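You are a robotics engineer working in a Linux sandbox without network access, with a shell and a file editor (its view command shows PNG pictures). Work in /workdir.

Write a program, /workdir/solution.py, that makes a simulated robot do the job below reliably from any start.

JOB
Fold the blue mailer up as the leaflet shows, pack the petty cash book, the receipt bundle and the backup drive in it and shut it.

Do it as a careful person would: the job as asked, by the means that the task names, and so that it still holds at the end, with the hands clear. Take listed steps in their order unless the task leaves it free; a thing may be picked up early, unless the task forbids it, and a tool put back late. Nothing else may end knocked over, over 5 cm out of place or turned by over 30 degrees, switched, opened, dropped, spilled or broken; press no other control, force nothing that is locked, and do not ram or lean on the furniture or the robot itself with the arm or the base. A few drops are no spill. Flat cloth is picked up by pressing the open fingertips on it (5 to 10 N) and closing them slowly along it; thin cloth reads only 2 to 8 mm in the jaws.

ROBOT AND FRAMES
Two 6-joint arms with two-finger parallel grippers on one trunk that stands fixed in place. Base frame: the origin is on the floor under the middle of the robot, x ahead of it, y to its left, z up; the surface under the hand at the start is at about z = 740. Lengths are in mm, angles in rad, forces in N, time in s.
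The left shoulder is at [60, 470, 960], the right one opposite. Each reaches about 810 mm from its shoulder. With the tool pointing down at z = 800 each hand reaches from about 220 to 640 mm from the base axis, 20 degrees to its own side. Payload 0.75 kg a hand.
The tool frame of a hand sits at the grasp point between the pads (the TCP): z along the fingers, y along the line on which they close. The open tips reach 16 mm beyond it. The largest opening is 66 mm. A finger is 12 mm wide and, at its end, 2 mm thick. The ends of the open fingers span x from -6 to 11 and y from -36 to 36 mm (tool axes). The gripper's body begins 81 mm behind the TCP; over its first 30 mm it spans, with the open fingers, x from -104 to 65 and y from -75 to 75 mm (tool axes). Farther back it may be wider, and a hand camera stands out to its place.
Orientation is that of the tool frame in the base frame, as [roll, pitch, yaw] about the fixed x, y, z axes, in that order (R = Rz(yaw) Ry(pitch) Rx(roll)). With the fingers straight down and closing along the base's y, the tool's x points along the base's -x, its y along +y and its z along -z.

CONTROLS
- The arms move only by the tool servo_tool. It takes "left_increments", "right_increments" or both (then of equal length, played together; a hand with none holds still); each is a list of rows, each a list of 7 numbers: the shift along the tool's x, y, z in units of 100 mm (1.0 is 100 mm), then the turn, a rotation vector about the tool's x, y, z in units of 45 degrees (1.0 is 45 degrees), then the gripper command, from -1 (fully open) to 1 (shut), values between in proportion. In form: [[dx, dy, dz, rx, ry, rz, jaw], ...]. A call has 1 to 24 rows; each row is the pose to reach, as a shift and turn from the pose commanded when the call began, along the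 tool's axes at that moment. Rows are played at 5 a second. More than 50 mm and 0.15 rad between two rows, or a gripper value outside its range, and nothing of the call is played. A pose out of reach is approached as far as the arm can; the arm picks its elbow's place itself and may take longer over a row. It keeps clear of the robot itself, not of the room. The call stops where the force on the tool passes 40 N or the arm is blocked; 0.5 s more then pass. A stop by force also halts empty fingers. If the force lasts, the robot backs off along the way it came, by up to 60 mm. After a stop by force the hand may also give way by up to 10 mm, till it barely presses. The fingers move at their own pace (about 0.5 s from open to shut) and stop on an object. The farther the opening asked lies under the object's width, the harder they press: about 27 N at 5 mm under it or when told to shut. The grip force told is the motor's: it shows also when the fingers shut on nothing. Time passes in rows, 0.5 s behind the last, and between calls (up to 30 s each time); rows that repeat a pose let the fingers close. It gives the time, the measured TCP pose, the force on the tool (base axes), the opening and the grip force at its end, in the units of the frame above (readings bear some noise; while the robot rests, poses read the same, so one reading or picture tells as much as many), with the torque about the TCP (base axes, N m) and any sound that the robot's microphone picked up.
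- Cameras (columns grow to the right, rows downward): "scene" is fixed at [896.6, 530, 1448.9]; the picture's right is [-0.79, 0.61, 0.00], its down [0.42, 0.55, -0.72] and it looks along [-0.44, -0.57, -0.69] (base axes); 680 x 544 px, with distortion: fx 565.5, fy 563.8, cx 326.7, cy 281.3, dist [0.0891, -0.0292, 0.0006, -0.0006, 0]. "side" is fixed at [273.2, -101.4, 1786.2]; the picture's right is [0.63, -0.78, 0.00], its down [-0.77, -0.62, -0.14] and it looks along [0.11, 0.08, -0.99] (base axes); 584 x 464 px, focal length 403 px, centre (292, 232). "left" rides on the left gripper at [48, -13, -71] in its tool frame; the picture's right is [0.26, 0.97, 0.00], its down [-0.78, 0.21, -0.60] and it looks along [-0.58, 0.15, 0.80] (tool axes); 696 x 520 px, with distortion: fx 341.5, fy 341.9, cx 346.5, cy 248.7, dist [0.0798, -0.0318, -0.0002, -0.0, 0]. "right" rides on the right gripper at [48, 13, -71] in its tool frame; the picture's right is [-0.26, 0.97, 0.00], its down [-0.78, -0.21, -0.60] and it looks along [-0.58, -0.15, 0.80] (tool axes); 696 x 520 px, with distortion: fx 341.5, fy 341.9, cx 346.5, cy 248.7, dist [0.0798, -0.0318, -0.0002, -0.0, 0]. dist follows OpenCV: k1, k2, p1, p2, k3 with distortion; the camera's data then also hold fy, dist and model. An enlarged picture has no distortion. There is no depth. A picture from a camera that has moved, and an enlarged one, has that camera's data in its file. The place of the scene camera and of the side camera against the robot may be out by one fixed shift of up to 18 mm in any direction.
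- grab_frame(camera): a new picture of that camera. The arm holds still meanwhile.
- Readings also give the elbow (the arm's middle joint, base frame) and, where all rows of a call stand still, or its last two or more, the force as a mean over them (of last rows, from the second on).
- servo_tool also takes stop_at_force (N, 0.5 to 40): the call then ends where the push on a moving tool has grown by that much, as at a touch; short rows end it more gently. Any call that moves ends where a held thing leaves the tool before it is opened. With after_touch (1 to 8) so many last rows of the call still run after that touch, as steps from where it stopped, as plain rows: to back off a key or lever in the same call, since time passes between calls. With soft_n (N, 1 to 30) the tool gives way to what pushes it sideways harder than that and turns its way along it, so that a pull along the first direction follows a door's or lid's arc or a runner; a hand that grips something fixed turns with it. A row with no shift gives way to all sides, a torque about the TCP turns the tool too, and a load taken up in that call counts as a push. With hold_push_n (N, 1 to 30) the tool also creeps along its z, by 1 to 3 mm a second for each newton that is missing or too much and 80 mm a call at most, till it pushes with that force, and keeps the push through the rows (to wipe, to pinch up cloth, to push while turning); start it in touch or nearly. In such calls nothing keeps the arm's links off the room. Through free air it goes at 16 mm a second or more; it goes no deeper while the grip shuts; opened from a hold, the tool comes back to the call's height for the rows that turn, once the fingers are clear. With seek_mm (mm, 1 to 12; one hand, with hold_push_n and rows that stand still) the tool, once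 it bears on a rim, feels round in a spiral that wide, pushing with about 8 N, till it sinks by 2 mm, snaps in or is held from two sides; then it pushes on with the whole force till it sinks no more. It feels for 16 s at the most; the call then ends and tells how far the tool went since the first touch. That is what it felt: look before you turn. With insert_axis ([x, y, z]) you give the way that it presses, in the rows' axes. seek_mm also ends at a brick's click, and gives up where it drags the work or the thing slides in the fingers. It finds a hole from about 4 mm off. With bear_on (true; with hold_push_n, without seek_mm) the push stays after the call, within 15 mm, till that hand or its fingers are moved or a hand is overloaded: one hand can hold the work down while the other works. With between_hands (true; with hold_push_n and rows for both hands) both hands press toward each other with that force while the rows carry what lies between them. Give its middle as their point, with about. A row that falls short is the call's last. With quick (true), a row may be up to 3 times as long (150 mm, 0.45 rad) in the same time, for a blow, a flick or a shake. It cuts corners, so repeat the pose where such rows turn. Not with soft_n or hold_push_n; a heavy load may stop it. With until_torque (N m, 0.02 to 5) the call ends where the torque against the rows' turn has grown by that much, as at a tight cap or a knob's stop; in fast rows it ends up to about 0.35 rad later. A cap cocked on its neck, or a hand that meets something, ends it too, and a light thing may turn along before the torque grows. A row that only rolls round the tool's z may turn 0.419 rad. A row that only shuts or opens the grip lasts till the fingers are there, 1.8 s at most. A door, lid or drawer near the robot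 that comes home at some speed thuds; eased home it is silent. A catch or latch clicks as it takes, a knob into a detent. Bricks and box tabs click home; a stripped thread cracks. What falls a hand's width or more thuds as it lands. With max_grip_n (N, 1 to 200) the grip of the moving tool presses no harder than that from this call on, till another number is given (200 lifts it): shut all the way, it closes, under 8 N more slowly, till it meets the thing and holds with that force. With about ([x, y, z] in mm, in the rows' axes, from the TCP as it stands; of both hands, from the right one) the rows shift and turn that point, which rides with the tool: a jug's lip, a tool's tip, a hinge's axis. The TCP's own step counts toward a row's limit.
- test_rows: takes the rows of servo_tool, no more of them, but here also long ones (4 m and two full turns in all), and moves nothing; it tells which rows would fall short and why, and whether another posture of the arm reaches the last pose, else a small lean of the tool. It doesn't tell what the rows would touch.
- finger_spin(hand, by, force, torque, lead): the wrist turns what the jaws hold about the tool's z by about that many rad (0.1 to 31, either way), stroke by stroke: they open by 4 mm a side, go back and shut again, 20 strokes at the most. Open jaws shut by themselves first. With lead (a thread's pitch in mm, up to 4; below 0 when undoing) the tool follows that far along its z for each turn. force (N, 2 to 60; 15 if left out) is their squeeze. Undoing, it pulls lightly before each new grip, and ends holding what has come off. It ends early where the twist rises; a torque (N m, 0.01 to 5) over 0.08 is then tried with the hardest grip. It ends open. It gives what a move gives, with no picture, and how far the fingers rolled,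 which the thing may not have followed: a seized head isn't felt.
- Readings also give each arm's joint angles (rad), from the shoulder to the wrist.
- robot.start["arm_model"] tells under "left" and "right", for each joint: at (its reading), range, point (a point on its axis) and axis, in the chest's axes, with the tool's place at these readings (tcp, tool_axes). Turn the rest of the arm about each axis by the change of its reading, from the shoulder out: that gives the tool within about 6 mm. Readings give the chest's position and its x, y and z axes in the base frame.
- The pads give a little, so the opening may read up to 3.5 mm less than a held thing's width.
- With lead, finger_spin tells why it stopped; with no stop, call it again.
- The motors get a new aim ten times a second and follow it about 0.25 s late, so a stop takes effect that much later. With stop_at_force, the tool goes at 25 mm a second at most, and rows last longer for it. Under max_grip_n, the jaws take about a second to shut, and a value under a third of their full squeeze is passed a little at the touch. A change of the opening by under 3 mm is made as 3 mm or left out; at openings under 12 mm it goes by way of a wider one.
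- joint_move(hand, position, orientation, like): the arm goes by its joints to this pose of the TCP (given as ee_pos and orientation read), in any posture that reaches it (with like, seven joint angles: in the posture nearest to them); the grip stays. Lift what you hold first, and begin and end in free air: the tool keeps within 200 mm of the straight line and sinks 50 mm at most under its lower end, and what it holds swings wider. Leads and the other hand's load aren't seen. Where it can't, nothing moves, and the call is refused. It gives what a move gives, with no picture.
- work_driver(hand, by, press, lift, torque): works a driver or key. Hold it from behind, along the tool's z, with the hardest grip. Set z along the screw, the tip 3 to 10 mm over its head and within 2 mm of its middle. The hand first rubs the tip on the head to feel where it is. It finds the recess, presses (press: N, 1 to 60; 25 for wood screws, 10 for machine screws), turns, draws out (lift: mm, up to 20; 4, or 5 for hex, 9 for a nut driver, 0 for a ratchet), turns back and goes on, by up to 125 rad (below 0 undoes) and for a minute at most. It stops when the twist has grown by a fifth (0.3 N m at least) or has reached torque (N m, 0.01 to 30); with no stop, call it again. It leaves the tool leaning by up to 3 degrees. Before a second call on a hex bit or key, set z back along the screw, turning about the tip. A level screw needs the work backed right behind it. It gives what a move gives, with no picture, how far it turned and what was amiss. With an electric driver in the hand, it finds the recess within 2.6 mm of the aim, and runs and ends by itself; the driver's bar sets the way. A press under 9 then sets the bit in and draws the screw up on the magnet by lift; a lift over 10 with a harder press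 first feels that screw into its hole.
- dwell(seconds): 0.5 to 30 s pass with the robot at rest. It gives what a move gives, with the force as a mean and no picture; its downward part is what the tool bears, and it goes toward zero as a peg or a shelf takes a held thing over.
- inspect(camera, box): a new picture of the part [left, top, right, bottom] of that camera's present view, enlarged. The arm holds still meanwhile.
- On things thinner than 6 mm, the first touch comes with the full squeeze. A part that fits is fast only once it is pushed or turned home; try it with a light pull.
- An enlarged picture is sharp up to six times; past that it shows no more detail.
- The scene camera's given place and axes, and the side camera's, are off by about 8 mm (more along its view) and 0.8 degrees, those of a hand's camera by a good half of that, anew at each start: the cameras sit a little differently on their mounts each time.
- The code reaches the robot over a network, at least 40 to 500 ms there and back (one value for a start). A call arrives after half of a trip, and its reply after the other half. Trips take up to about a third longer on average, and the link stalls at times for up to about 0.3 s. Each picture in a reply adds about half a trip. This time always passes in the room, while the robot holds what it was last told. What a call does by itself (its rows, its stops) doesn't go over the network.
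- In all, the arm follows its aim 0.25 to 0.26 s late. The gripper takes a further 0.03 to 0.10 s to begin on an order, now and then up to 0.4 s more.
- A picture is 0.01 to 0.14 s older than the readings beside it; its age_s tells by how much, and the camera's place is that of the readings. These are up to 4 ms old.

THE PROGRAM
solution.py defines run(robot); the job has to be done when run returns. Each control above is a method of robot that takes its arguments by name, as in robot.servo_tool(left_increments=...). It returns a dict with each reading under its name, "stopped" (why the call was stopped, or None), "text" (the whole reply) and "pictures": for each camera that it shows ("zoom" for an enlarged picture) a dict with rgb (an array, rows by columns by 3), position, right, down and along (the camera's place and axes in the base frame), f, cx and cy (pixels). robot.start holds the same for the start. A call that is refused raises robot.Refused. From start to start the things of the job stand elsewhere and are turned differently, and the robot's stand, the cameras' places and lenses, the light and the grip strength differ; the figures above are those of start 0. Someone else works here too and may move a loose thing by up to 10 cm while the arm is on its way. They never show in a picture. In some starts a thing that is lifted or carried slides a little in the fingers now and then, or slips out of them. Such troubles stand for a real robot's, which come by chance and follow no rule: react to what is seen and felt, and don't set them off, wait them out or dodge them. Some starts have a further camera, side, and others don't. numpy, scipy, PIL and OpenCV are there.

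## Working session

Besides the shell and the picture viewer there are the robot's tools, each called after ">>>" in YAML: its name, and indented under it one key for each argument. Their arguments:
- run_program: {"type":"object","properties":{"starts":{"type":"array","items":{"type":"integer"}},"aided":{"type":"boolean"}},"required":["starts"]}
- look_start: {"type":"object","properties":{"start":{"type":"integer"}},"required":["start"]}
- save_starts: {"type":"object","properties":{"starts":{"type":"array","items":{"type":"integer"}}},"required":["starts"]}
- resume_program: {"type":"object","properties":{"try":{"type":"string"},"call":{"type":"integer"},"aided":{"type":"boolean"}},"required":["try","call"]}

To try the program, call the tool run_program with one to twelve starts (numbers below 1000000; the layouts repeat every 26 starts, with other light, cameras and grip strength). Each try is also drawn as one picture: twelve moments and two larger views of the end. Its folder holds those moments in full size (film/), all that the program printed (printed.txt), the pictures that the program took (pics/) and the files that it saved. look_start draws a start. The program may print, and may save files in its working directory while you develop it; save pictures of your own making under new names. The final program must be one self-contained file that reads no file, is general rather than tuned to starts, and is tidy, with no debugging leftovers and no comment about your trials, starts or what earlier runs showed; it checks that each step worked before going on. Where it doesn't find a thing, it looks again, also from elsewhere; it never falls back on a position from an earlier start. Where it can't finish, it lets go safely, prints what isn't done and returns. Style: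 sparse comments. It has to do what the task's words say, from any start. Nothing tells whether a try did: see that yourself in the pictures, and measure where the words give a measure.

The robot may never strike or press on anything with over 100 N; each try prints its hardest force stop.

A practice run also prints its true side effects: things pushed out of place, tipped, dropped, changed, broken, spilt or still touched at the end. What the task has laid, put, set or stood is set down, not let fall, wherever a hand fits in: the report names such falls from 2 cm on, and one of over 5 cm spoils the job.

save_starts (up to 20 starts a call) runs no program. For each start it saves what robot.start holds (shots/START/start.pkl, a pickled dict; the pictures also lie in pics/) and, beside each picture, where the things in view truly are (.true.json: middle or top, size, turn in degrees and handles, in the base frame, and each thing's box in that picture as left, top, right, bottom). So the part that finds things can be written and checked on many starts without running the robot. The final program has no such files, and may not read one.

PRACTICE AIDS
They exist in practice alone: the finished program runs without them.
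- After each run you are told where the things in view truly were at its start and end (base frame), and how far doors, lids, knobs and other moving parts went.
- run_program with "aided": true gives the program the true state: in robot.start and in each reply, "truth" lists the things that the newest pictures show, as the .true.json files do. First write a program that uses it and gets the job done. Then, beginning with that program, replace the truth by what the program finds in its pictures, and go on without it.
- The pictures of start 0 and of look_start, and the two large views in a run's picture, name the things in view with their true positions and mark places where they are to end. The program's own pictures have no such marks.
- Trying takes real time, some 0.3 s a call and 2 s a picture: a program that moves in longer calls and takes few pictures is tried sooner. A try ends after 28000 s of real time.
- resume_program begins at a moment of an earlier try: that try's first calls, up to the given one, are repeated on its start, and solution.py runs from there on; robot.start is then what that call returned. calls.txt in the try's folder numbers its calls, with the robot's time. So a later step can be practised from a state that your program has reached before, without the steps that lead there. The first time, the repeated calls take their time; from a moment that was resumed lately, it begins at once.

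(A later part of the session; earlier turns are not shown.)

```bash
cd /workdir && ls && wc -l src/*.py && cat src/h_job.py
```

```text
__pycache__
an1.py
an2.py
c1.py
c2.py
c3.py
c4.py
cal.pkl
cal1.py
cal2.py
cal3.py
chk.py
dev.py
devtail.py
dry.py
dump.py
e1.py
e10.py
e11.py
e12.py
e13.py
e14.py
e15.py
e16.py
e2.py
e3.py
e4.py
e5.py
e6.py
e7.py
e8.py
e9.py
fr.py
fr2.py
fr3.py
fr4.py
fr5.py
geo.py
hull.py
ks.py
lg.py
lib0.py
locals.json
mk.sh
mont.py
opt.py
pics
plan.py
poses.json
runs
s1.py
s2.py
shots
sim2d.py
solution.py
src
st.py
start0
tmp
vis0.py
x_common.py
  141 src/a_core.py
   91 src/b_box.py
   79 src/c_view.py
  109 src/d_err.py
  215 src/e_rig.py
   48 src/g_cal.py
  482 src/h_job.py
 1165 total


# ---------------------------------------------------------------- the job

BOOK, RECEIPTS, DRIVE = 'petty cash book', 'receipt bundle', 'backup drive'
THICK = 15.0
PARKING = {RECEIPTS: vec(285, -480), BOOK: vec(430, -460), DRIVE: vec(420, 470)}
FIRST_PLACE, WORK_PLACE = vec(322, 10, 0), vec(395, 0, 0)
LETTER = {1: 'L', -1: 'R'}


def within_reach(s, point, spin=None):
    """A fingertip pose at a point of the base frame, leaning from the shoulder as far as the reach asks."""
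    dx, dy = point[:2] - vec(60, 470 * s)
    heading = np.degrees(np.arctan2(dy, dx))
    tilt = np.degrees(np.arcsin(np.clip((np.hypot(dx, dy) - 515) / 216, 0.1, 0.9)))
    R = attitude(heading, tilt, heading if spin is None else spin)
    return frame(R, point - R @ TIP)


def polar(r, angle, behind=0.0):
    """A point `r` along a panel that stands at `angle`, and `behind` its middle plane: (along the flat, off it)."""
    return vec(r * cosd(angle) + behind * sind(angle), r * sind(angle) - behind * cosd(angle))


def stages(a, b, step):
    return np.linspace(a, b, max(1, int(np.ceil(abs(b - a) / step))) + 1)


class Job:
    def __init__(self, robot):
        self.rig = Rig(robot)
        self.place = None
        self.angles = dict.fromkeys(CREASES, 0.0)
        self.items = {}
        self.holder = None

    # ---- poses in the box's frame, given for the left hand and mirrored for the right

    def ground(self, place=None):
        x, y, yaw = self.place if place is None else place
        return frame(turn(Z, yaw), (x, y, TABLE))

    def at(self, s, point, heading, tilt, spin, finger=0.0):
        """Tool pose with `point` at the fingertips' middle, or `finger` mm from it along the jaws' line."""
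        return self.ground() @ hand_pose(s, vec(*point), heading, tilt, spin) @ frame(None, (0, -s * finger, 0))

    def clamp(self, s, panel, angles, point, slant, flipped=False):
        """Tool pose with the jaws across a flap at a point of the flat blank; `slant` turns the fingers toward +u."""
        z, y = vec(sind(slant), -s * cosd(slant), 0), Z * s * (1 if flipped else -1)
        R = np.c_[np.cross(y, z), y, z]
        F = panel_frames(shift(self.ground(), Z * 2.1), {**self.angles, **angles})[panel]
        return F @ frame(R, vec(point[0], s * point[1], 0) - R @ TIP)

    def ready(self, s, spin=-45):
        return self.at(s, (-50, 205, 140), -90, 15, spin)

    def stand_by(self, *sides):
        self.rig.swing({HAND[s]: [self.ready(s)] for s in sides})

    # ---- pressing and dragging

    def press_on(self, poses, force):
        """Sets shut fingertips down from just above and bears on what lies under them."""
        self.rig.move({h: [shift(T, Z * 13)] for h, T in poses.items()})
        self.rig.move({h: [T] for h, T in poses.items()}, step=3)
        self.rig.press({h: -force * Z for h in poses})

    def lift_off(self, hands, height):
        rig = self.rig
        rig.relax(*hands)
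        rig.move({h: [shift(rig.goal[h], Z * z) for z in (4, 12, height)] for h in hands}, step=25)

    def drag(self, paths, force, step):
        self.rig.swing({h: [(shift(path[0], Z * 90), SHUT)] for h, path in paths.items()})
        self.press_on({h: path[0] for h, path in paths.items()}, force)
        self.rig.move({h: path[1:] for h, path in paths.items()}, step=step)
        self.lift_off(list(paths), 100)

    def hold(self, s, point, angles, force):
        """One fingertip holds the blank down while the other hand works."""
        self.let_go()
        h, T = HAND[s], self.at(s, (*point, 1), *angles)
        self.rig.swing({h: [(self.ready(s, np.clip(angles[2], -150, 60)), SHUT), shift(T, Z * 95)]})
        self.press_on({h: T}, force)
        self.holder = s

    def let_go(self):
        if self.holder:
            s, self.holder = self.holder, None
            self.lift_off([HAND[s]], 95)
            self.stand_by(s)

    def clear_table(self):
        """Slides the three things aside, within easy reach and out of the blank's way."""
        for names in ((RECEIPTS, DRIVE), (BOOK,)):
            for _ in range(4):
                self.find_items()
                paths = {}
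                for name in names:
                    s, here = int(np.sign(PARKING[name][1])), self.items[name][:2]
                    if np.linalg.norm(here - PARKING[name]) > 35:
                        via = vec(455, -340) if name == BOOK and here[0] > 480 else (here + PARKING[name]) / 2
                        points = np.vstack([np.linspace(here, via, 4), np.linspace(via, PARKING[name], 4)[1:]])
                        paths[HAND[s]] = [within_reach(s, vec(*p, TABLE + THICK - 1)) for p in points]
                if not paths:
                    break
                self.drag(paths, 4, 12)
                self.rig.swing({h: [rest_pose(SIDE[h])] for h in paths})
            else:
                raise Failed('the things could not be slid aside')

    def shift_blank(self, target, point, spin):
        for _ in range(3):
            self.observe('shift')
            if np.abs(self.place - target)[:2].max() < 12 and abs(self.place[2] - target[2]) < 4:
                return
            places = np.linspace(self.place, target, 5)
            self.drag({HAND[s]: [within_reach(s, apply(self.ground(p), (point[0], s * point[1], 1)), p[2] + s * spin)
                                 for p in places] for s in (1, -1)}, 7, 7)
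            self.stand_by(1, -1)
        raise Failed('the blank could not be slid into place')

    # ---- getting a flap off the table

    def pry(self, s, flaps, u, root, length, end, spin, enough):
        """Lifts a flap by a light pressure on its edge until its crease keeps it off the table."""
        rig, h = self.rig, HAND[s]

        def tip(r, z):
            return self.at(s, (u, root + r + 6, z), -90, 5, spin, 33 * cosd(spin))
        for attempt in range(5):
            rig.swing({h: [(tip(length, 75), OPEN)]})
            self.observe('pry', h)
            if sum(self.angles[name] for name in flaps) > enough:
                return
            if attempt == 4:
                raise Failed('a flap could not be lifted off the table')
            rig.go(h, tip(length, 10))
            rig.settle(h, tries=2)
            rig.go(h, tip(length, -2), step=2)
            table = rig.pose(h)[2, 3] - tip(length, 0)[2, 3]
            rig.relax(h, lift=0.1)
            rig.grip(h, SHUT, 2)
            rig.go(h, tip(length, table - 2), step=2)
            rig.press({h: -6 * Z}, rows=1)
            rig.load[h] = np.zeros(3)
            rig.go(h, *[tip(*(polar(length, a) + (0, table))) for a in stages(0, end, 7)], step=3)
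            self.note('pried', h)
            rig.wait(4)
            self.note('held', h)
            rig.grip(h, OPEN)
            rig.go(h, shift(rig.goal[h], Z * 30))

    def catch(self, h, T):
        """Slides the lower open finger under a raised flap and shuts the jaws on it."""
        rig = self.rig
        outside = shift(T, -45 * unit(T[:3, 2] * (1, 1, 0)))
        rig.swing({h: [(shift(outside, Z * 70), OPEN)]})
        rig.go(h, outside, step=20)
        rig.settle(h, tries=3)
        rig.go(h, T, step=6)
        rig.go(h, (T, jaw_for(16)))
        rig.grip(h, SHUT)
        self.note('caught', h)
        return rig.width(h) > 0.8

    def slip_off(self, *hands):
        rig = self.rig
        rig.move({h: [(rig.goal[h], jaw_for(34))] * 2 + [rig.goal[h] @ frame(None, -70 * Z)] for h in hands}, step=20)

    # ---- front and back walls

    def start_back_wall(self):
        def grip(wall, wing):
            return self.clamp(1, 'wingL', {'back': wall, 'lid': 0, 'wingL': wing}, (185, 135), -15, flipped=True)
        self.hold(-1, (185, 45), (-50, 22, -60), 14)
        self.pry(1, ['wingL'], 208, 97, 60.5, 28, 0, 8)
        self.hold(-1, (-35, 65), (-30, 15, -90), 20)
        self.observe('wing')
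        self.rig.swing({'left': [self.at(1, (170, 210, 120), -100, 25, -100)]})
        if not self.catch('left', grip(0, 44)):
            raise Failed('the lid wing was not caught')
        self.rig.go('left', *[grip(a, 44 - 0.35 * a) for a in stages(0, 112, 8)], step=10)
        self.rig.wait(5)
        self.note('top', 'left')
        self.rig.go('left', *[grip(a, 5) for a in stages(112, 68, 8)], step=14)
        self.slip_off('left')
        self.angles.update(back=52, wingL=16)
        self.stand_by(1)
        self.let_go()

    def start_front_wall(self):
        def grip(wall, ear):
            return self.clamp(1, 'earFL', {'front': wall, 'earFL': ear}, (-103, 143), 15)
        self.pry(1, ['earFL'], -96, 105, 62.5, 45, 0, 8)
        if not self.catch('left', grip(0, 44)):
            raise Failed('the front ear was not caught')
        self.rig.go('left', *[grip(a, 44 + 0.18 * a) for a in stages(0, 64, 8)], step=10)
        self.rig.wait(4)
        self.note('top', 'left')
        self.rig.go('left', grip(52, 48), grip(42, 42), step=14)
        self.slip_off('left')
        self.angles.update(front=35, earFL=32)

    def crease_front_wall(self, end):
        def tip(a):
            lean, below = np.interp(a, [14, 45, 100, 150], [6, 12, 5, 0]), np.interp(a, [14, 60], [14, 11])
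            r, z = polar(68.7, a, 1.4) - (below * np.tan(np.radians(lean + 4)) + np.interp(a, [25, 60], [4, 0]), below)
            if a > 70:
                r, z = polar(57, a, 2)
            du, dv = np.tan(np.radians([lean, -15]))
            return self.at(1, (-66.5 - r, 38, z + 2), np.degrees(np.arctan2(dv, du)),
                           np.degrees(np.arctan(np.hypot(du, dv))), 90, 33)
        rig = self.rig
        rig.swing({'left': [(self.ready(1, 30), OPEN)]})
        self.observe('front', 'left')
        begin = min(self.angles['front'], 75)
        outside = shift(tip(begin), -11 * self.ground()[:3, 0])
        rig.swing({'left': [shift(outside, Z * 60)]})
        rig.go('left', outside, step=15)
        rig.go('left', *[tip(a) for a in stages(begin, end, 14)], step=7)
        rig.settle('left', tries=1)
        rig.wait(5)
        self.note('front held', 'left')
        rig.go('left', *[tip(a) for a in stages(end, 76, 20)], shift(tip(76), Z * 60), step=15)
        self.angles.update(front=88, earFL=0)
        self.stand_by(1)

    def crease_back_wall(self, end):
        def rod(a, v=84):
            u, z = polar(76, a, 6)
            return self.at(1, (66.5 + u, v, z + 2), -100, 65, -100)
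        rig, begin = self.rig, min(self.angles['back'], 80) - 8
        rig.swing({'left': [(self.at(1, (20, 250, 140), -100, 40, -100), SHUT), shift(rod(begin, 220), Z * 50)]})
        rig.go('left', rod(begin, 190), rod(begin, 120))
        rig.go('left', rod(begin), *[rod(a) for a in stages(begin, end, 11)[1:]], step=7)
        rig.settle('left', tries=2)
        rig.wait(5)
        self.note('back held', 'left')
        rig.go('left', *[rod(a) for a in stages(end, 74, 15)], rod(74, 215), step=15)
        self.angles.update(back=88)
        self.stand_by(1)

    def raise_walls(self):
        self.shift_blank(FIRST_PLACE, (100, 135), -15)
        self.start_back_wall()
        self.shift_blank(WORK_PLACE, (10, 140), -75)
        self.mark('pose2')
        self.hold(-1, (22, 28), (-90, 22, 100), 24)
        self.start_front_wall()
        self.mark('frontstart')
        self.repeat('the front wall', ['front'], 83, self.crease_front_wall, (154, 160, 165))
        self.hold(-1, (-20, 160), (-90, 40, -120), 20)
        self.observe('back', 'left')
        self.mark('front')
        self.repeat('the back wall', ['back'], 83, self.crease_back_wall, (158, 163, 167))

    def repeat(self, what, creases, enough, step, ends):
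        """Over-folds further and further, until the creases stay where they are needed."""
        for end in ends:
            step(end)
            self.observe(what)
            if min(self.angles[name] for name in creases) > enough:
                return
        raise Failed(what + ' would not stay folded')

    # ---- ears and side walls

    def crease_ear(self, s, k, end):
        """Pushes a front (k = -1) or back (k = 1) ear round into the box."""
        def tip(a):
            v, u = polar(52, a, 5)
            if k < 0:
                angles = np.interp(a, [35, 80], [-70, -88]), 47, -60
            else:
                angles = np.interp(a, [0, 55, 105, 143], [-110, -88, -88, -75]), 54, np.interp(a, [105, 143], [0, 10])
            return self.at(s, (k * (66.5 - u), 105 + v, 25), *angles)
        rig, h, name = self.rig, HAND[s], 'ear' + 'FB'[k > 0] + LETTER[s]
        begin = min(self.angles[name], 70) - 20
        outside = tip(begin) @ frame(None, -45 * Z)
        rig.swing({h: [(shift(outside, Z * 60), SHUT)]})
        rig.go(h, outside, tip(begin))
        rig.go(h, *[tip(a) for a in stages(begin, end, 15)[1:]], step=7)
        rig.settle(h, tries=1)
        rig.wait(5)
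        self.note(name + ' held', h)
        rig.go(h, *[tip(a) for a in stages(end, 70, 20)], tip(70) @ frame(None, -70 * Z), step=15)
        self.angles[name] = 88
        self.stand_by(s)

    def hold_floor(self, s):
        if self.holder != s:
            self.hold(s, (-12, 55), (-90, 10, -180), 20)
            self.observe('held floor')

    def fold_ears(self, s):
        self.hold_floor(-s)
        for k in (-1, 1):
            self.repeat('an ear', ['ear' + 'FB'[k > 0] + LETTER[s]], 78, lambda end: self.crease_ear(s, k, end),
                        (148, 155, 160))

    def roll_side(self, s):
        """The leading fingertip curls the side flap over the ears; the jaws then pinch it into its slots."""
        def jaws(v, z, tilt, gap):
            return self.at(s, (-20, v, z), -90, tilt, -180, gap / 2), jaw_for(gap)
        rig, h, k = self.rig, HAND[s], LETTER[s]
        self.hold_floor(-s)
        rig.swing({h: [self.ready(s, -150)]})
        self.pry(s, ['outer' + k, 'top' + k, 'inner' + k], -10, 184.2, 67.3, 55, -180, 20)
        self.mark('pried' + k)
        frames = panel_frames(frame(None, Z * 2.1), self.angles)
        v, z = apply(frames['inner' + k], (0, s * 251.5, 0))[1:] * (s, 1)
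        rig.swing({h: [jaws(v + 20, z + 45, 48, 0)]})
        rig.go(h, jaws(v + 16, max(z - 18, 5), 48, 0), step=15)
        rig.settle(h, tries=1)
        for part in ([(v, max(z - 18, 5), 48, 0), (222, 37, 48, 0), (197, 63, 48, 0), (169, 86, 48, 0), (140, 100, 44, 20),
                      (112, 103, 38, 52)],
                     [(88, 99, 34, 62), (68, 86, 24, 58), (58, 68, 12, 57), (60, 52, 4, 54)],
                     [(70, 38, 0, 44), (86, 29, 0, 27), (98, 26, 0, 14)]):
            rig.go(h, *[jaws(*p) for p in part], step=6)
            self.note('roll', h)
        rig.grip(h, SHUT)
        self.note('pinched', h)
        rig.go(h, jaws(94, 26, 0, 22), jaws(88, 26, 0, 34), jaws(88, 100, 0, 34), step=15)
        self.angles.update({'outer' + k: 90, 'top' + k: 90, 'inner' + k: 90})
        self.stand_by(s)
        self.observe('rolled')
        if self.angles['top' + k] + self.angles['inner' + k] < 170:
            raise Failed('a side wall did not catch in its slots')

    # ---- packing

    def pack(self, name, level):
        rig = self.rig
        self.find_items()
        s = int(np.sign(self.items[name][1]))
        h = HAND[s]

        def grasp(z):
            x, y, yaw = self.items[name]
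            return hand_pose(s, vec(x, s * y, TABLE + z), 0, 0, wrap(s * yaw + 45, 180) - 45)

        def inside_box(z, v=12):
            return self.at(s, (-6, v, z), 0, 0, -90)
        rig.swing({h: [(grasp(100), OPEN)]})
        self.find_items(h)
        rig.go(h, grasp(28))
        rig.settle(h)
        rig.go(h, grasp(4), step=6)
        rig.grip(h, SHUT, 20)
        self.note('gripped', h)
        rig.go(h, grasp(30), step=10)
        rig.swing({h: [inside_box(30, 260), inside_box(92, 200)]})
        floor = CARD + level * THICK + 4
        rig.go(h, inside_box(92), inside_box(floor + 14), step=22)
        rig.settle(h, within=2, tries=1)
        rig.go(h, inside_box(floor - 2), step=4)
        self.note('set', h)
        rig.grip(h, jaw_for(64))
        rig.go(h, inside_box(floor + 25), inside_box(95), inside_box(110, 150), step=22)
        self.stand_by(s)
        self.observe('packed')

    # ---- the lid

    def start_wings(self):
        def grip(s, a):
            return self.clamp(s, 'wing' + LETTER[s], {'wing' + LETTER[s]: a}, (218, 135), -38)
        rig, sides = self.rig, (1, -1)
        begin = {s: self.angles['wing' + LETTER[s]] for s in sides}
        rig.swing({HAND[s]: [(grip(s, begin[s]) @ frame(None, -70 * Z), jaw_for(50))] for s in sides})
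        rig.move({HAND[s]: [grip(s, begin[s]), (grip(s, begin[s]), SHUT), grip(s, begin[s])] for s in sides}, step=15)
        self.note('wings', *HANDS)
        rig.move({HAND[s]: [grip(s, a) for a in np.linspace(begin[s], 92, 11)] for s in sides}, step=12)
        rig.wait(4)
        self.note('wings held', *HANDS)
        rig.move({HAND[s]: [grip(s, a) for a in (80, 68, 56)] for s in sides}, step=15)
        self.slip_off(*HANDS)
        self.angles.update(wingL=52, wingR=52)
        self.stand_by(1, -1)
        self.observe('wings')

    def crease_wings(self, end):
        """Pinches each wing against the lid."""
        def jaws(s, a, out=0):
            v, u = polar(45, a, 2)
            gap = (u + 2) / 0.95 + np.interp(a, [50, 90, 110], [16, 4, 0]) if a > 50 else 54
            lean = (lid[0] - 66.5) * 1.0
            return self.at(s, (66.5 + lean - u, 97 + v + out, lid[2]), -108, 65, -108, -gap / 2), jaw_for(gap)
        rig, sides = self.rig, (1, -1)
        lid = apply(panel_frames(frame(None, Z * 2.1), self.angles)['lid'], (214, 0, 0))
        begin = min(self.angles['wingL'], self.angles['wingR'], 85) - 12
        rig.swing({HAND[s]: [jaws(s, begin, 70)] for s in sides})
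        rig.move({HAND[s]: [jaws(s, begin, 10)] for s in sides})
        rig.move({HAND[s]: [jaws(s, a) for a in stages(begin, end, 12)] for s in sides}, step=5)
        rig.wait(6)
        self.note('wings pinched', *HANDS)
        rig.move({HAND[s]: [jaws(s, a) for a in stages(end, 80, 20)] + [jaws(s, 80, 100)] for s in sides}, step=12)
        self.angles.update(wingL=93, wingR=93)
        self.stand_by(1, -1)

    def lower_lid(self):
        def rod(a, r, v=80):
            z, u = polar(r, a, 5)
            return self.at(-1, (66.5 - u, v, 71 + z), -100, 62, -100)
        rig = self.rig
        begin = self.angles['back'] + self.angles['lid'] - 90 - 10
        rig.swing({'right': [(rod(begin, 112, 190), SHUT)]})
        rig.go('right', rod(begin, 112))
        rig.go('right', *[rod(a, np.interp(a, [0, 45], [112, 100])) for a in stages(begin, 88, 10)], step=6)
        rig.wait(4)
        self.note('lid held', 'right')
        rig.go('right', *[rod(a, 100) for a in (75, 60, 45)], rod(45, 100, 190), step=15)
        self.angles.update(lid=52)
        self.stand_by(-1)
        self.observe('lid')

    def tuck_tip(self, lid, tuck, r, tilt, behind=4):
        z, u = polar(LID, lid) + polar(r, lid + tuck, behind)
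        return self.at(1, (66.5 - u, 20, 70.5 + z), -25, tilt, -25)

    def tuck_in(self):
        rig = self.rig

        def stop(u, z):
            return self.at(-1, (u, 0, z), -105, 35, 0)
        rig.swing({'right': [(self.at(-1, (110, 170, 120), -105, 35, 0), SHUT), stop(105, 70)]})
        rig.go('right', stop(95, 48), stop(74, 48), step=10)
        self.mark('stop')
        for attempt in range(4):
            lid, tuck = self.angles['back'] + self.angles['lid'] - 90, self.angles['tuck']
            rig.swing({'left': [(self.tuck_tip(lid, tuck, 44, 25, 45), SHUT)]})
            if tuck < 30:
                path = [(lid, tuck, 44, 25), (70, 3, 44, 25), (88, 8, 44, 25), (89, 30, 44, 30), (88, 55, 44, 40),
                        (84, 78, 44, 50)]
                rig.go('left', *[self.tuck_tip(*p) for p in path], step=5)
                rig.wait(5)
                self.note('tuck held', *HANDS)
                rig.go('left', *[self.tuck_tip(*p, 25) for p in path[:2:-1]], self.tuck_tip(55, 30, 44, 25, 40), step=15)
                self.angles.update(tuck=42)
            else:
                path = [(lid, tuck, 40, 30), (70, tuck + 10, 40, 38), (70, 80, 38, 48), (66, 94, 36, 52), (60, 108, 32, 52),
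                        (60, 115, 32, 52)]
                rig.go('left', *[self.tuck_tip(*p) for p in path], step=4)
                self.note('tuck in', *HANDS)
                rig.go('left', self.tuck_tip(66, 114, 31, 52), self.tuck_tip(72, 110, 30, 52), step=4)
                self.note('tuck down', *HANDS)
                rig.go('left', self.tuck_tip(70, 110, 26, 52, 30), shift(self.tuck_tip(70, 110, 26, 52, 30), Z * 60), step=10)
                self.angles.update(lid=68, tuck=103)
            self.stand_by(1)
            self.observe('tuck')
            if self.angles['tuck'] > 85:
                break
        else:
            raise Failed('the tuck flap did not go in')
        rig.go('right', stop(100, 60), self.at(-1, (110, 170, 120), -105, 35, 0))
        self.stand_by(-1)

    def press_lid(self):
        def tip(a):
            z, u = polar(112, a, 2)
            return self.at(1, (66.5 - u, 15, 71 + z), -80, 20, -80)
        rig = self.rig
        rig.swing({'left': [(tip(45), SHUT)]})
        rig.go('left', *[tip(a) for a in stages(55, 90, 7)], step=5)
        rig.press({'left': -10 * Z})
        rig.wait(4)
        self.note('pressed', 'left')
        self.lift_off(['left'], 80)
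        self.angles.update(lid=90, tuck=90)
        self.stand_by(1)
        self.observe('shut')

    def steps(self):
        return [('clear', self.clear_table), ('walls', self.raise_walls),
                ('earsL', lambda: self.fold_ears(1)), ('earsR', lambda: self.fold_ears(-1)),
                ('rollR', lambda: self.roll_side(-1)), ('rollL', lambda: self.roll_side(1)), ('free', self.let_go),
                ('book', lambda: self.pack(BOOK, 0)), ('receipts', lambda: self.pack(RECEIPTS, 1)),
                ('drive', lambda: self.pack(DRIVE, 2)), ('wings0', self.start_wings),
                ('wings', lambda: self.repeat('the wings', ['wingL', 'wingR'], 86, self.crease_wings, (157, 162, 166))),
                ('lid', self.lower_lid), ('tuck', self.tuck_in), ('press', self.press_lid)]
```

```bash
cd /workdir && cat src/a_core.py src/b_box.py src/c_view.py src/d_err.py
```

```text
"""Folds a roll-end mailer with two arms, packs three things into it and shuts it."""
import cv2
import numpy as np
from scipy.optimize import least_squares
from scipy.spatial.transform import Rotation

HANDS = ('left', 'right')
SIDE = {'left': 1, 'right': -1}
HAND = {1: 'left', -1: 'right'}
X, Y, Z = np.eye(3)


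class Failed(Exception):
    pass


class Blocked(Failed):
    pass


def vec(*a):
    return np.array(a, float)


def unit(v):
    return np.asarray(v, float) / np.linalg.norm(v)


def cosd(a):
    return np.cos(np.radians(a))


def sind(a):
    return np.sin(np.radians(a))


def wrap(a, period=360.0):
    return (a + period / 2) % period - period / 2


def rot(w):
    return cv2.Rodrigues(np.asarray(w, float))[0]


def turn(axis, degrees):
    return rot(np.asarray(axis, float) * np.radians(degrees))


def rotvec(R):
    return Rotation.from_matrix(R).as_rotvec()


def frame(R=None, p=(0, 0, 0)):
    T = np.eye(4)
    if R is not None:
        T[:3, :3] = R
    T[:3, 3] = p
    return T


def inv(T):
    return frame(T[:3, :3].T, -T[:3, :3].T @ T[:3, 3])


def apply(T, P):
    return np.asarray(P, float) @ T[:3, :3].T + T[:3, 3]


def shift(T, d):
    return frame(None, d) @ T


def nudge(x):
    """Small rigid motion from a shift in mm and a rotation vector in degrees."""
    return frame(rot(np.radians(x[3:6])), x[:3])


def blend(A, B, t):
    return frame(A[:3, :3] @ rot(t * rotvec(A[:3, :3].T @ B[:3, :3])), A[:3, 3] + t * (B[:3, 3] - A[:3, 3]))


# ---------------------------------------------------------------- arm kinematics

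UPPER, FORE, WRIST = np.hypot(59.55, 300), 300.0, 199.8
BEND = np.arctan2(59.55, 300)
FLANGE = np.array([[0, 0, 1.0], [0, 1, 0], [-1, 0, 0]])
Q_LOW = vec(-3.054, -1.815, 0.035, -3.054, -1.832, -3.054)
Q_HIGH = vec(3.054, 1.221, 3.106, 3.054, 2.199, 3.054)


def joint_signs(s):
    return vec(-s, 1, 1, -s, 1, -s)


def links(s, q):
    """Frames of the six joints and of the tool, for joint angles in right-handed signs."""
    T = frame(rot(Z * q[0]), (60, 470 * s, 960))
    out = [T]
    for axis, angle, shift in ((Y, q[1], (0, 0, 0)), (Y, q[2] - np.pi / 2, (59.55, 0, 300)), (X, q[3], (200, 0, 0)),
                               (Y, q[4], (100, 0, 0)), (X, q[5], (0, 0, 0))):
        T = T @ frame(rot(axis * angle), shift)
        out.append(T)
    return out + [T @ frame(FLANGE, (WRIST, 0, 0))]


def solve_arm(s, T, near=None):
    """Joint angles for a tool pose (nearest to `near`), or None where the arm is too short."""
    w = T[:3, 3] - WRIST * T[:3, 2] - vec(60, 470 * s, 960)
    r, d = np.hypot(w[0], w[1]), np.linalg.norm(w)
    if d > UPPER + FORE - 1 or d < 80:
        return None
    shoulder = np.pi / 2 - np.arctan2(w[2], r) - np.arccos((UPPER ** 2 + d * d - FORE ** 2) / (2 * UPPER * d)) - BEND
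    elbow = np.pi - np.arccos((UPPER ** 2 + FORE ** 2 - d * d) / (2 * UPPER * FORE)) + BEND
    waist = np.arctan2(w[1], w[0])
    M = (rot(Z * waist) @ rot(Y * (shoulder + elbow - np.pi / 2))).T @ T[:3, :3] @ FLANGE.T
    options = []
    for k in (1, -1):
        options.append(vec(waist, shoulder, elbow, np.arctan2(k * M[1, 0], -k * M[2, 0]),
                           k * np.arccos(np.clip(M[0, 0], -1, 1)), np.arctan2(k * M[0, 1], k * M[0, 2])))
    if near is None:
        return options[0]
    for q in options:
        q[3::2] = near[3::2] + wrap(q[3::2] - near[3::2], 2 * np.pi)
    return min(options, key=lambda q: np.abs(q - near).sum())


def in_range(q, margin=0.03):
    return q is not None and bool(np.all(q > Q_LOW + margin) and np.all(q < Q_HIGH - margin))


def attitude(heading, tilt, spin):
    """Tool axes: turned by `spin` about the vertical, then the fingers swung by `tilt` from down toward `heading`."""
    return turn(vec(sind(heading), -cosd(heading), 0), tilt) @ turn(Z, spin) @ np.diag([-1.0, 1, -1])


def jacobian(s, q, point=None):
    """How the tool moves (mm at `point`, rad) with each joint."""
    F = links(s, q)
    point = F[-1][:3, 3] if point is None else point
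    axes = [T[:3, k] for T, k in zip(F, (2, 1, 1, 0, 1, 0))]
    return np.array([np.r_[np.cross(a, point - T[:3, 3]), a] for a, T in zip(axes, F)]).T


# ---------------------------------------------------------------- the mailer

TABLE, CARD = 740.0, 2.8
HALF_U, HALF_V, HEIGHT, LID = 66.5, 108.3, 68.8, 130.2


def arc(centre, radius, a0, a1, n=5):
    return [(centre[0] + radius * cosd(a), centre[1] + radius * sind(a)) for a in np.linspace(a0, a1, n)]


def mirrored(half):
    return half + [(u, -v) for u, v in half[::-1] if v]


def build_panels():
    """name: (parent, point on the crease, crease axis, outline) on the flat blank; u runs to the lid, v to the left."""
    panels = {
        'floor': (None, None, None, mirrored([(66.5, 108.3), (-66.5, 108.3)])),
        'front': ('floor', (-66.5, 0), Y, mirrored([(-66.5, 105.3), (-135.2, 105.3)] + arc((-135.2, 0), 10.5, 90, 0))),
        'back': ('floor', (66.5, 0), -Y, mirrored([(135.3, 105.3), (66.5, 105.3)])),
        'lid': ('back', (135.3, 0), -Y, mirrored([(265.5, 97.3), (135.3, 97.3)])),
        'tuck': ('lid', (265.5, 0), -Y, mirrored(arc((307.5, 73), 19.5, 0, 90) + [(265.5, 92.5)])),
    }
    ear = [(133.5, 105.3), (130.8, 143), (118, 167.5), (73, 167.5), (70, 164.5), (70, 105.3)]
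    wing = [(258.5, 97.3), (236, 157.5), (192.5, 157.5), (177.3, 148.5), (163.7, 138.8), (150.5, 126.5), (141.3, 112.5),
            (138, 97.3)]
    for s, k in ((1, 'L'), (-1, 'R')):
        for name, parent, crease, outline in (
                ('earB', 'back', 105, ear), ('earF', 'front', 105, [(-u, v) for u, v in ear]), ('wing', 'lid', 97, wing),
                ('outer', 'floor', 108.3, [(67.7, 108.3), (67.7, 177.5), (-67.7, 177.5), (-67.7, 108.3)]),
                ('top', 'outer' + k, 177.3, [(63.6, 177.5), (63.6, 184.2), (-63.6, 184.2), (-63.6, 177.5)]),
                ('inner', 'top' + k, 184.2, [(63.6, 184.2), (60.7, 251.5), (-60.7, 251.5), (-63.6, 184.2)])):
            panels[name + k] = (parent, (0, s * crease), s * X, [(u, s * v) for u, v in outline])
    for name, (parent, point, axis, outline) in panels.items():
        outline = np.array(outline, float)
        if cv2.contourArea(outline.astype(np.float32), True) < 0:
            outline = outline[::-1]
        panels[name] = (parent, None if point is None else vec(*point, 0), axis, outline)
    return panels


PANELS = build_panels()
CREASES = [name for name in PANELS if name != 'floor']


def panel_frames(pose, angles):
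    """Where each panel's flat coordinates lie in the base frame; z = 0 is the middle of the card."""
    out = {'floor': pose}
    for name in CREASES:
        parent, point, axis, _ = PANELS[name]
        R = turn(axis, angles.get(name, 0.0))
        out[name] = out[parent] @ frame(R, point - R @ point)
    return out


def on_table(x, y, yaw):
    return frame(turn(Z, yaw), (x, y, TABLE + CARD / 2))


def inside(outline, P):
    a, b = outline, np.roll(outline, -1, 0)
    u, v = P[:, :1], P[:, 1:2]
    spans = (a[:, 1] > v) != (b[:, 1] > v)
    cross = a[:, 0] + (v - a[:, 1]) * (b[:, 0] - a[:, 0]) / np.where(b[:, 1] == a[:, 1], 1, b[:, 1] - a[:, 1])
    return (spans & (u < cross)).sum(1) % 2 == 1


def rim_samples(outline, step):
    """Points along an outline, with their outward normals."""
    points, normals = [], []
    for a, b in zip(outline, np.roll(outline, -1, 0)):
        length = np.linalg.norm(b - a)
        n = max(1, int(round(length / step)))
        points += [a + (b - a) * (i + 0.5) / n for i in range(n)]
        normals += [vec(b[1] - a[1], a[0] - b[0]) / length] * n
    return np.pad(points, ((0, 0), (0, 1))), np.pad(normals, ((0, 0), (0, 1)))


def on_blank(P):
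    return np.any([inside(p[3], P) for p in PANELS.values()], 0)


def blank_rim():
    points, normals = map(np.vstack, zip(*[rim_samples(p[3], 5) for p in PANELS.values()]))
    free = ~on_blank(points + 2 * normals) & ~on_blank(points + 5 * normals)
    return points[free], normals[free]


RIM, RIM_NORMALS = blank_rim()


# ---------------------------------------------------------------- pictures

class View:
    """A picture with its lens; `pose` is the camera's frame (right, down, along) in the base frame."""

    def __init__(self, picture):
        self.rgb = np.asarray(picture['rgb']).astype(np.float32)
        axes = np.array([picture['right'], picture['down'], picture['along']], float).T
        self.pose = frame(Rotation.from_matrix(axes).as_matrix(), picture['position'])
        self.focal = vec(picture['f'], picture.get('fy') or picture['f'])
        self.centre = vec(picture['cx'], picture['cy']) - 0.5
        self.dist = np.zeros(5) if picture.get('dist') is None else np.array(picture['dist'], float)
        self.size = vec(*self.rgb.shape[1::-1])
        self.blue = self.rgb[..., 2] - self.rgb[..., 0]
        self.hidden = np.zeros(self.rgb.shape[:2], np.float32)

    def project(self, P, pose=None):
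        q = apply(inv(self.pose if pose is None else pose), P)
        depth = np.maximum(q[..., 2], 1e-3)
        x, y = np.clip(q[..., 0] / depth, -4, 4), np.clip(q[..., 1] / depth, -4, 4)
        k1, k2, p1, p2, k3 = self.dist
        r2 = np.minimum(x * x + y * y, 2.0)
        d = 1 + r2 * (k1 + r2 * (k2 + r2 * k3))
        return np.stack([x * d + 2 * p1 * x * y + p2 * (r2 + 2 * x * x),
                         y * d + p1 * (r2 + 2 * y * y) + 2 * p2 * x * y], -1) * self.focal + self.centre

    def rays(self, pixels):
        K = np.array([[self.focal[0], 0, self.centre[0]], [0, self.focal[1], self.centre[1]], [0, 0, 1]])
        xy = cv2.undistortPoints(np.asarray(pixels, float).reshape(-1, 1, 2), K, self.dist)[:, 0]
        return np.c_[xy, np.ones(len(xy))] @ self.pose[:3, :3].T

    def on_plane(self, pixels, z):
        d = self.rays(pixels)
        return self.pose[:3, 3] + d * ((z - self.pose[2, 3]) / d[:, 2:])

    def shows(self, pixels, margin=2):
        return np.all((pixels > margin) & (pixels < self.size - 1 - margin), -1)


def sample(image, pixels):
    m = np.asarray(pixels, np.float32)
    m = m[:, None] if m.ndim == 2 else m
    out = cv2.remap(image, m[..., 0], m[..., 1], cv2.INTER_LINEAR, borderMode=cv2.BORDER_REPLICATE)
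    return out[:, 0] if np.ndim(pixels) == 2 else out


def screen_normals(view, P, along, out):
    """Pixels of edge points, and the unit normals of the edges in the picture on the side of `out`."""
    px = view.project(P)
    t = view.project(P + along) - px
    n = np.c_[t[:, 1], -t[:, 0]] / (np.linalg.norm(t, axis=1, keepdims=True) + 1e-9)
    return px, n * np.sign(np.sum(n * (view.project(P + out) - px), 1, keepdims=True) + 1e-12)


def peaks(score, steps):
    """Place of each row's largest value, between the samples."""
    i = np.clip(score.argmax(1), 1, score.shape[1] - 2)
    rows = np.arange(len(score))
    a, b, c = score[rows, i - 1], score[rows, i], score[rows, i + 1]
    return steps[i] + np.clip(0.5 * (a - c) / np.minimum(a - 2 * b + c, -1e-6), -1, 1) * (steps[1] - steps[0]), i


def rim_edges(view, pose, reach):
    """Finds the flat blank's rim near where `pose` puts it: rim indices, pixels found, their normals."""
    P = apply(pose, RIM + Z * CARD / 2)
    out = RIM_NORMALS @ pose[:3, :3].T
    px, n = screen_normals(view, P, np.cross(Z, out), out)
    steps = np.arange(-reach, reach + 0.1, 0.5)
    line = px[:, None] + n[:, None] * steps[None, :, None]
    drop = sample(view.blue, line - n[:, None]) - sample(view.blue, line + n[:, None])
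    offset, i = peaks(drop * (1 - 0.4 * np.abs(steps) / reach), steps)
    found = px + n * offset[:, None]
    near, far = sample(view.rgb, found - 3 * n), sample(view.rgb, found + 5 * n)
    good = (view.shows(found, 6) & (drop[np.arange(len(i)), i] > 14) & (np.abs(offset) < reach - 0.6)
            & (near[:, 2] > 1.35 * near[:, 0] + 10) & (near[:, 2] > 70) & (far[:, 0] > 0.5 * near[:, 2])
            & (far[:, 2] < 1.25 * far[:, 0]) & (sample(view.hidden, found) < 0.1))
    return np.flatnonzero(good), found[good], n[good]


# ---------------------------------------------------------------- the arms' shape and errors

MOUNT = {1: frame(rot(np.radians([-31.17, -23.97, 72.43])), (48.21, -12.69, -70.83)),
         -1: frame(rot(np.radians([-25.70, -33.37, 100.79])), (48.21, 12.69, -70.83))}
TIP = vec(3.3, 0, 16.3)


def block(xs, ys, zs):
    return np.array([(x, y, z) for x in xs for y in ys for z in zs], float)


FINGER = np.vstack([block((-2, 8.5), (0, 2), (16.3,)), block((-18.5, 16), (2.5, 20), (-20,)),
                    block((-28, 27), (3.5, 22), (-44,)), block((-22, 22), (3.5, 22), (-75,))])
BODY = [block((-22, 28), (-75, 75), (-97, -76)), block((-104, -55), (-23, 23), (-135, -88)),
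        block((-55, -20), (-15, 15), (-130, -98)), block((42, 65), (-23, 23), (-92, -70)),
        block((-30, 30), (-30, 30), (-140, -97))]
LIMBS = [(1, block((-25, 75), (-30, 30), (0, 325))), (2, block((-25, 205), (-28, 28), (-25, 25))),
         (3, block((0, 120), (-35, 35), (-25, 25))), (4, block((-20, 70), (-32, 32), (-22, 58)))]


def arm_hulls(s, q, width):
    """Convex pieces that cover an arm: the two fingers, the gripper's body, the links."""
    F = links(s, q)
    fingers = [(FINGER + Y * width / 2) * vec(1, k, 1) for k in (1, -1)]
    return [apply(F[-1], P) for P in fingers + BODY] + [apply(F[i], P) for i, P in LIMBS]


def hide(view, hulls, margin):
    mask = np.zeros(view.hidden.shape, np.uint8)
    for P in hulls:
        P = np.linspace(P[:, None], P[None], 7).reshape(-1, 3)
        P = P[apply(inv(view.pose), P)[:, 2] > 8]
        if len(P) > 2:
            cv2.fillConvexPoly(mask, cv2.convexHull(view.project(P).astype(np.int32)), 1)
    view.hidden = cv2.dilate(mask, np.ones((2 * margin + 1,) * 2, np.uint8)).astype(np.float32)


def camera_pose(s, q, error):
    """True pose of a hand's camera; `error` holds six joint offsets (degrees) and the mount's nudge."""
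    return links(s, q + np.radians(error[:6]))[-1] @ MOUNT[s] @ nudge(error[6:])


def colour_masks(rgb):
    red, blue = rgb[..., 0], rgb[..., 2]
    return (blue > 1.3 * red + 6) & (blue > 65) & (rgb[..., 1] > red), (blue < 1.2 * red) & (red > 80)


def search_blank(views):
    """Rough x, y and yaw of the flat blank, by laying its shape over what the pictures show of the table."""
    cell = 4.0
    xs, ys = np.arange(-150, 950, cell), np.arange(-700, 700, cell)
    grid = np.stack([*np.meshgrid(xs, ys, indexing='ij'), np.full((len(xs), len(ys)), TABLE + CARD)], -1)
    votes = np.zeros(grid.shape[:2], np.float32)
    for view in views:
        px = view.project(grid)
        blue, bare = colour_masks(sample(view.rgb, px))
        votes += (blue * 1.0 - bare) * view.shows(px) * (sample(view.hidden, px) < 0.5) * (grid[..., 0] > 195)
    span = np.arange(-88, 89) * cell
    local = np.stack(np.meshgrid(span, span, indexing='ij'), -1).reshape(-1, 2)
    shape = on_blank(local).reshape(len(span), -1).astype(np.float32)
    best = (-np.inf,)
    for yaw in range(-90, 91, 2):
        turned = cv2.warpAffine(shape, cv2.getRotationMatrix2D((88, 88), yaw, 1), shape.shape)
        score = cv2.matchTemplate(votes, turned, cv2.TM_CCORR)
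        i, j = np.unravel_index(score.argmax(), score.shape)
        best = max(best, (score[i, j] / shape.sum(), xs[i + 88], ys[j + 88], yaw))
    return vec(*best[1:]) if best[0] > 0.3 else None


def sight_blank(view, pose, rough):
    """The camera's pose in the blank's frame with the square root of its information, or None."""
    if rough:
        blue, bare = (cv2.GaussianBlur(m * (1 - view.hidden), (0, 0), 3) for m in colour_masks(view.rgb))
        within, beyond = apply(pose, RIM - 6 * RIM_NORMALS), apply(pose, RIM + 6 * RIM_NORMALS)

        def match(T):
            a, b = view.project(within, T), view.project(beyond, T)
            return np.sum(sample(blue, a) * sample(bare, b) * view.shows(a) * view.shows(b))
        swings = np.arange(-rough, rough + 0.1)
        view.pose = max((view.pose @ nudge(vec(0, 0, 0, a, b, c)) for a in swings for b in swings for c in swings[::2]),
                        key=match)
    for reach in (14, 10, 6, 3, 3):
        index, found, normals = rim_edges(view, pose, reach)
        if len(index) < 50:
            return None
        P, start = apply(pose, RIM[index] + Z * CARD / 2), view.pose
        fit = least_squares(lambda x: np.r_[np.sum((view.project(P, start @ nudge(x)) - found) * normals, 1), 0.02 * x],
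                            np.zeros(6), loss='cauchy', f_scale=max(0.5, reach / 5))
        view.pose = start @ nudge(fit.x)
    if np.percentile(np.abs(fit.fun[:-6]), 75) > 0.7:
        return None
    spread = np.linalg.inv(fit.jac.T @ fit.jac) * 0.8 ** 2 + np.diag(vec(0.6, 0.6, 0.6, 0.12, 0.12, 0.12) ** 2)
    return inv(pose) @ view.pose, np.linalg.cholesky(np.linalg.inv(spread)).T


def adjust(sightings, place):
    """Fits the blank's place and both arms' errors to the hand cameras' sightings of the blank."""
    usual = np.tile(vec(1, 1, 1, 2.5, 2.5, 2.5, 5, 5, 5, 0.5, 0.5, 0.5), 2)

    def misfits(x):
        out = []
        for s, q, seen, weight in sightings:
            D = inv(on_table(*x[:3]) @ seen) @ camera_pose(s, q, x[3:15] if s == 1 else x[15:])
            out.append(weight @ np.r_[D[:3, 3], np.degrees(rotvec(D[:3, :3]))])
        return np.r_[np.ravel(out), x[3:] / usual, (x[:3] - place) / 30]
    x = least_squares(misfits, np.r_[place, np.zeros(24)], loss='soft_l1', f_scale=2.0).x
    return x[:3], {'left': x[3:15], 'right': x[15:]}, np.linalg.norm(misfits(x)[:-27].reshape(-1, 6), axis=1)
```

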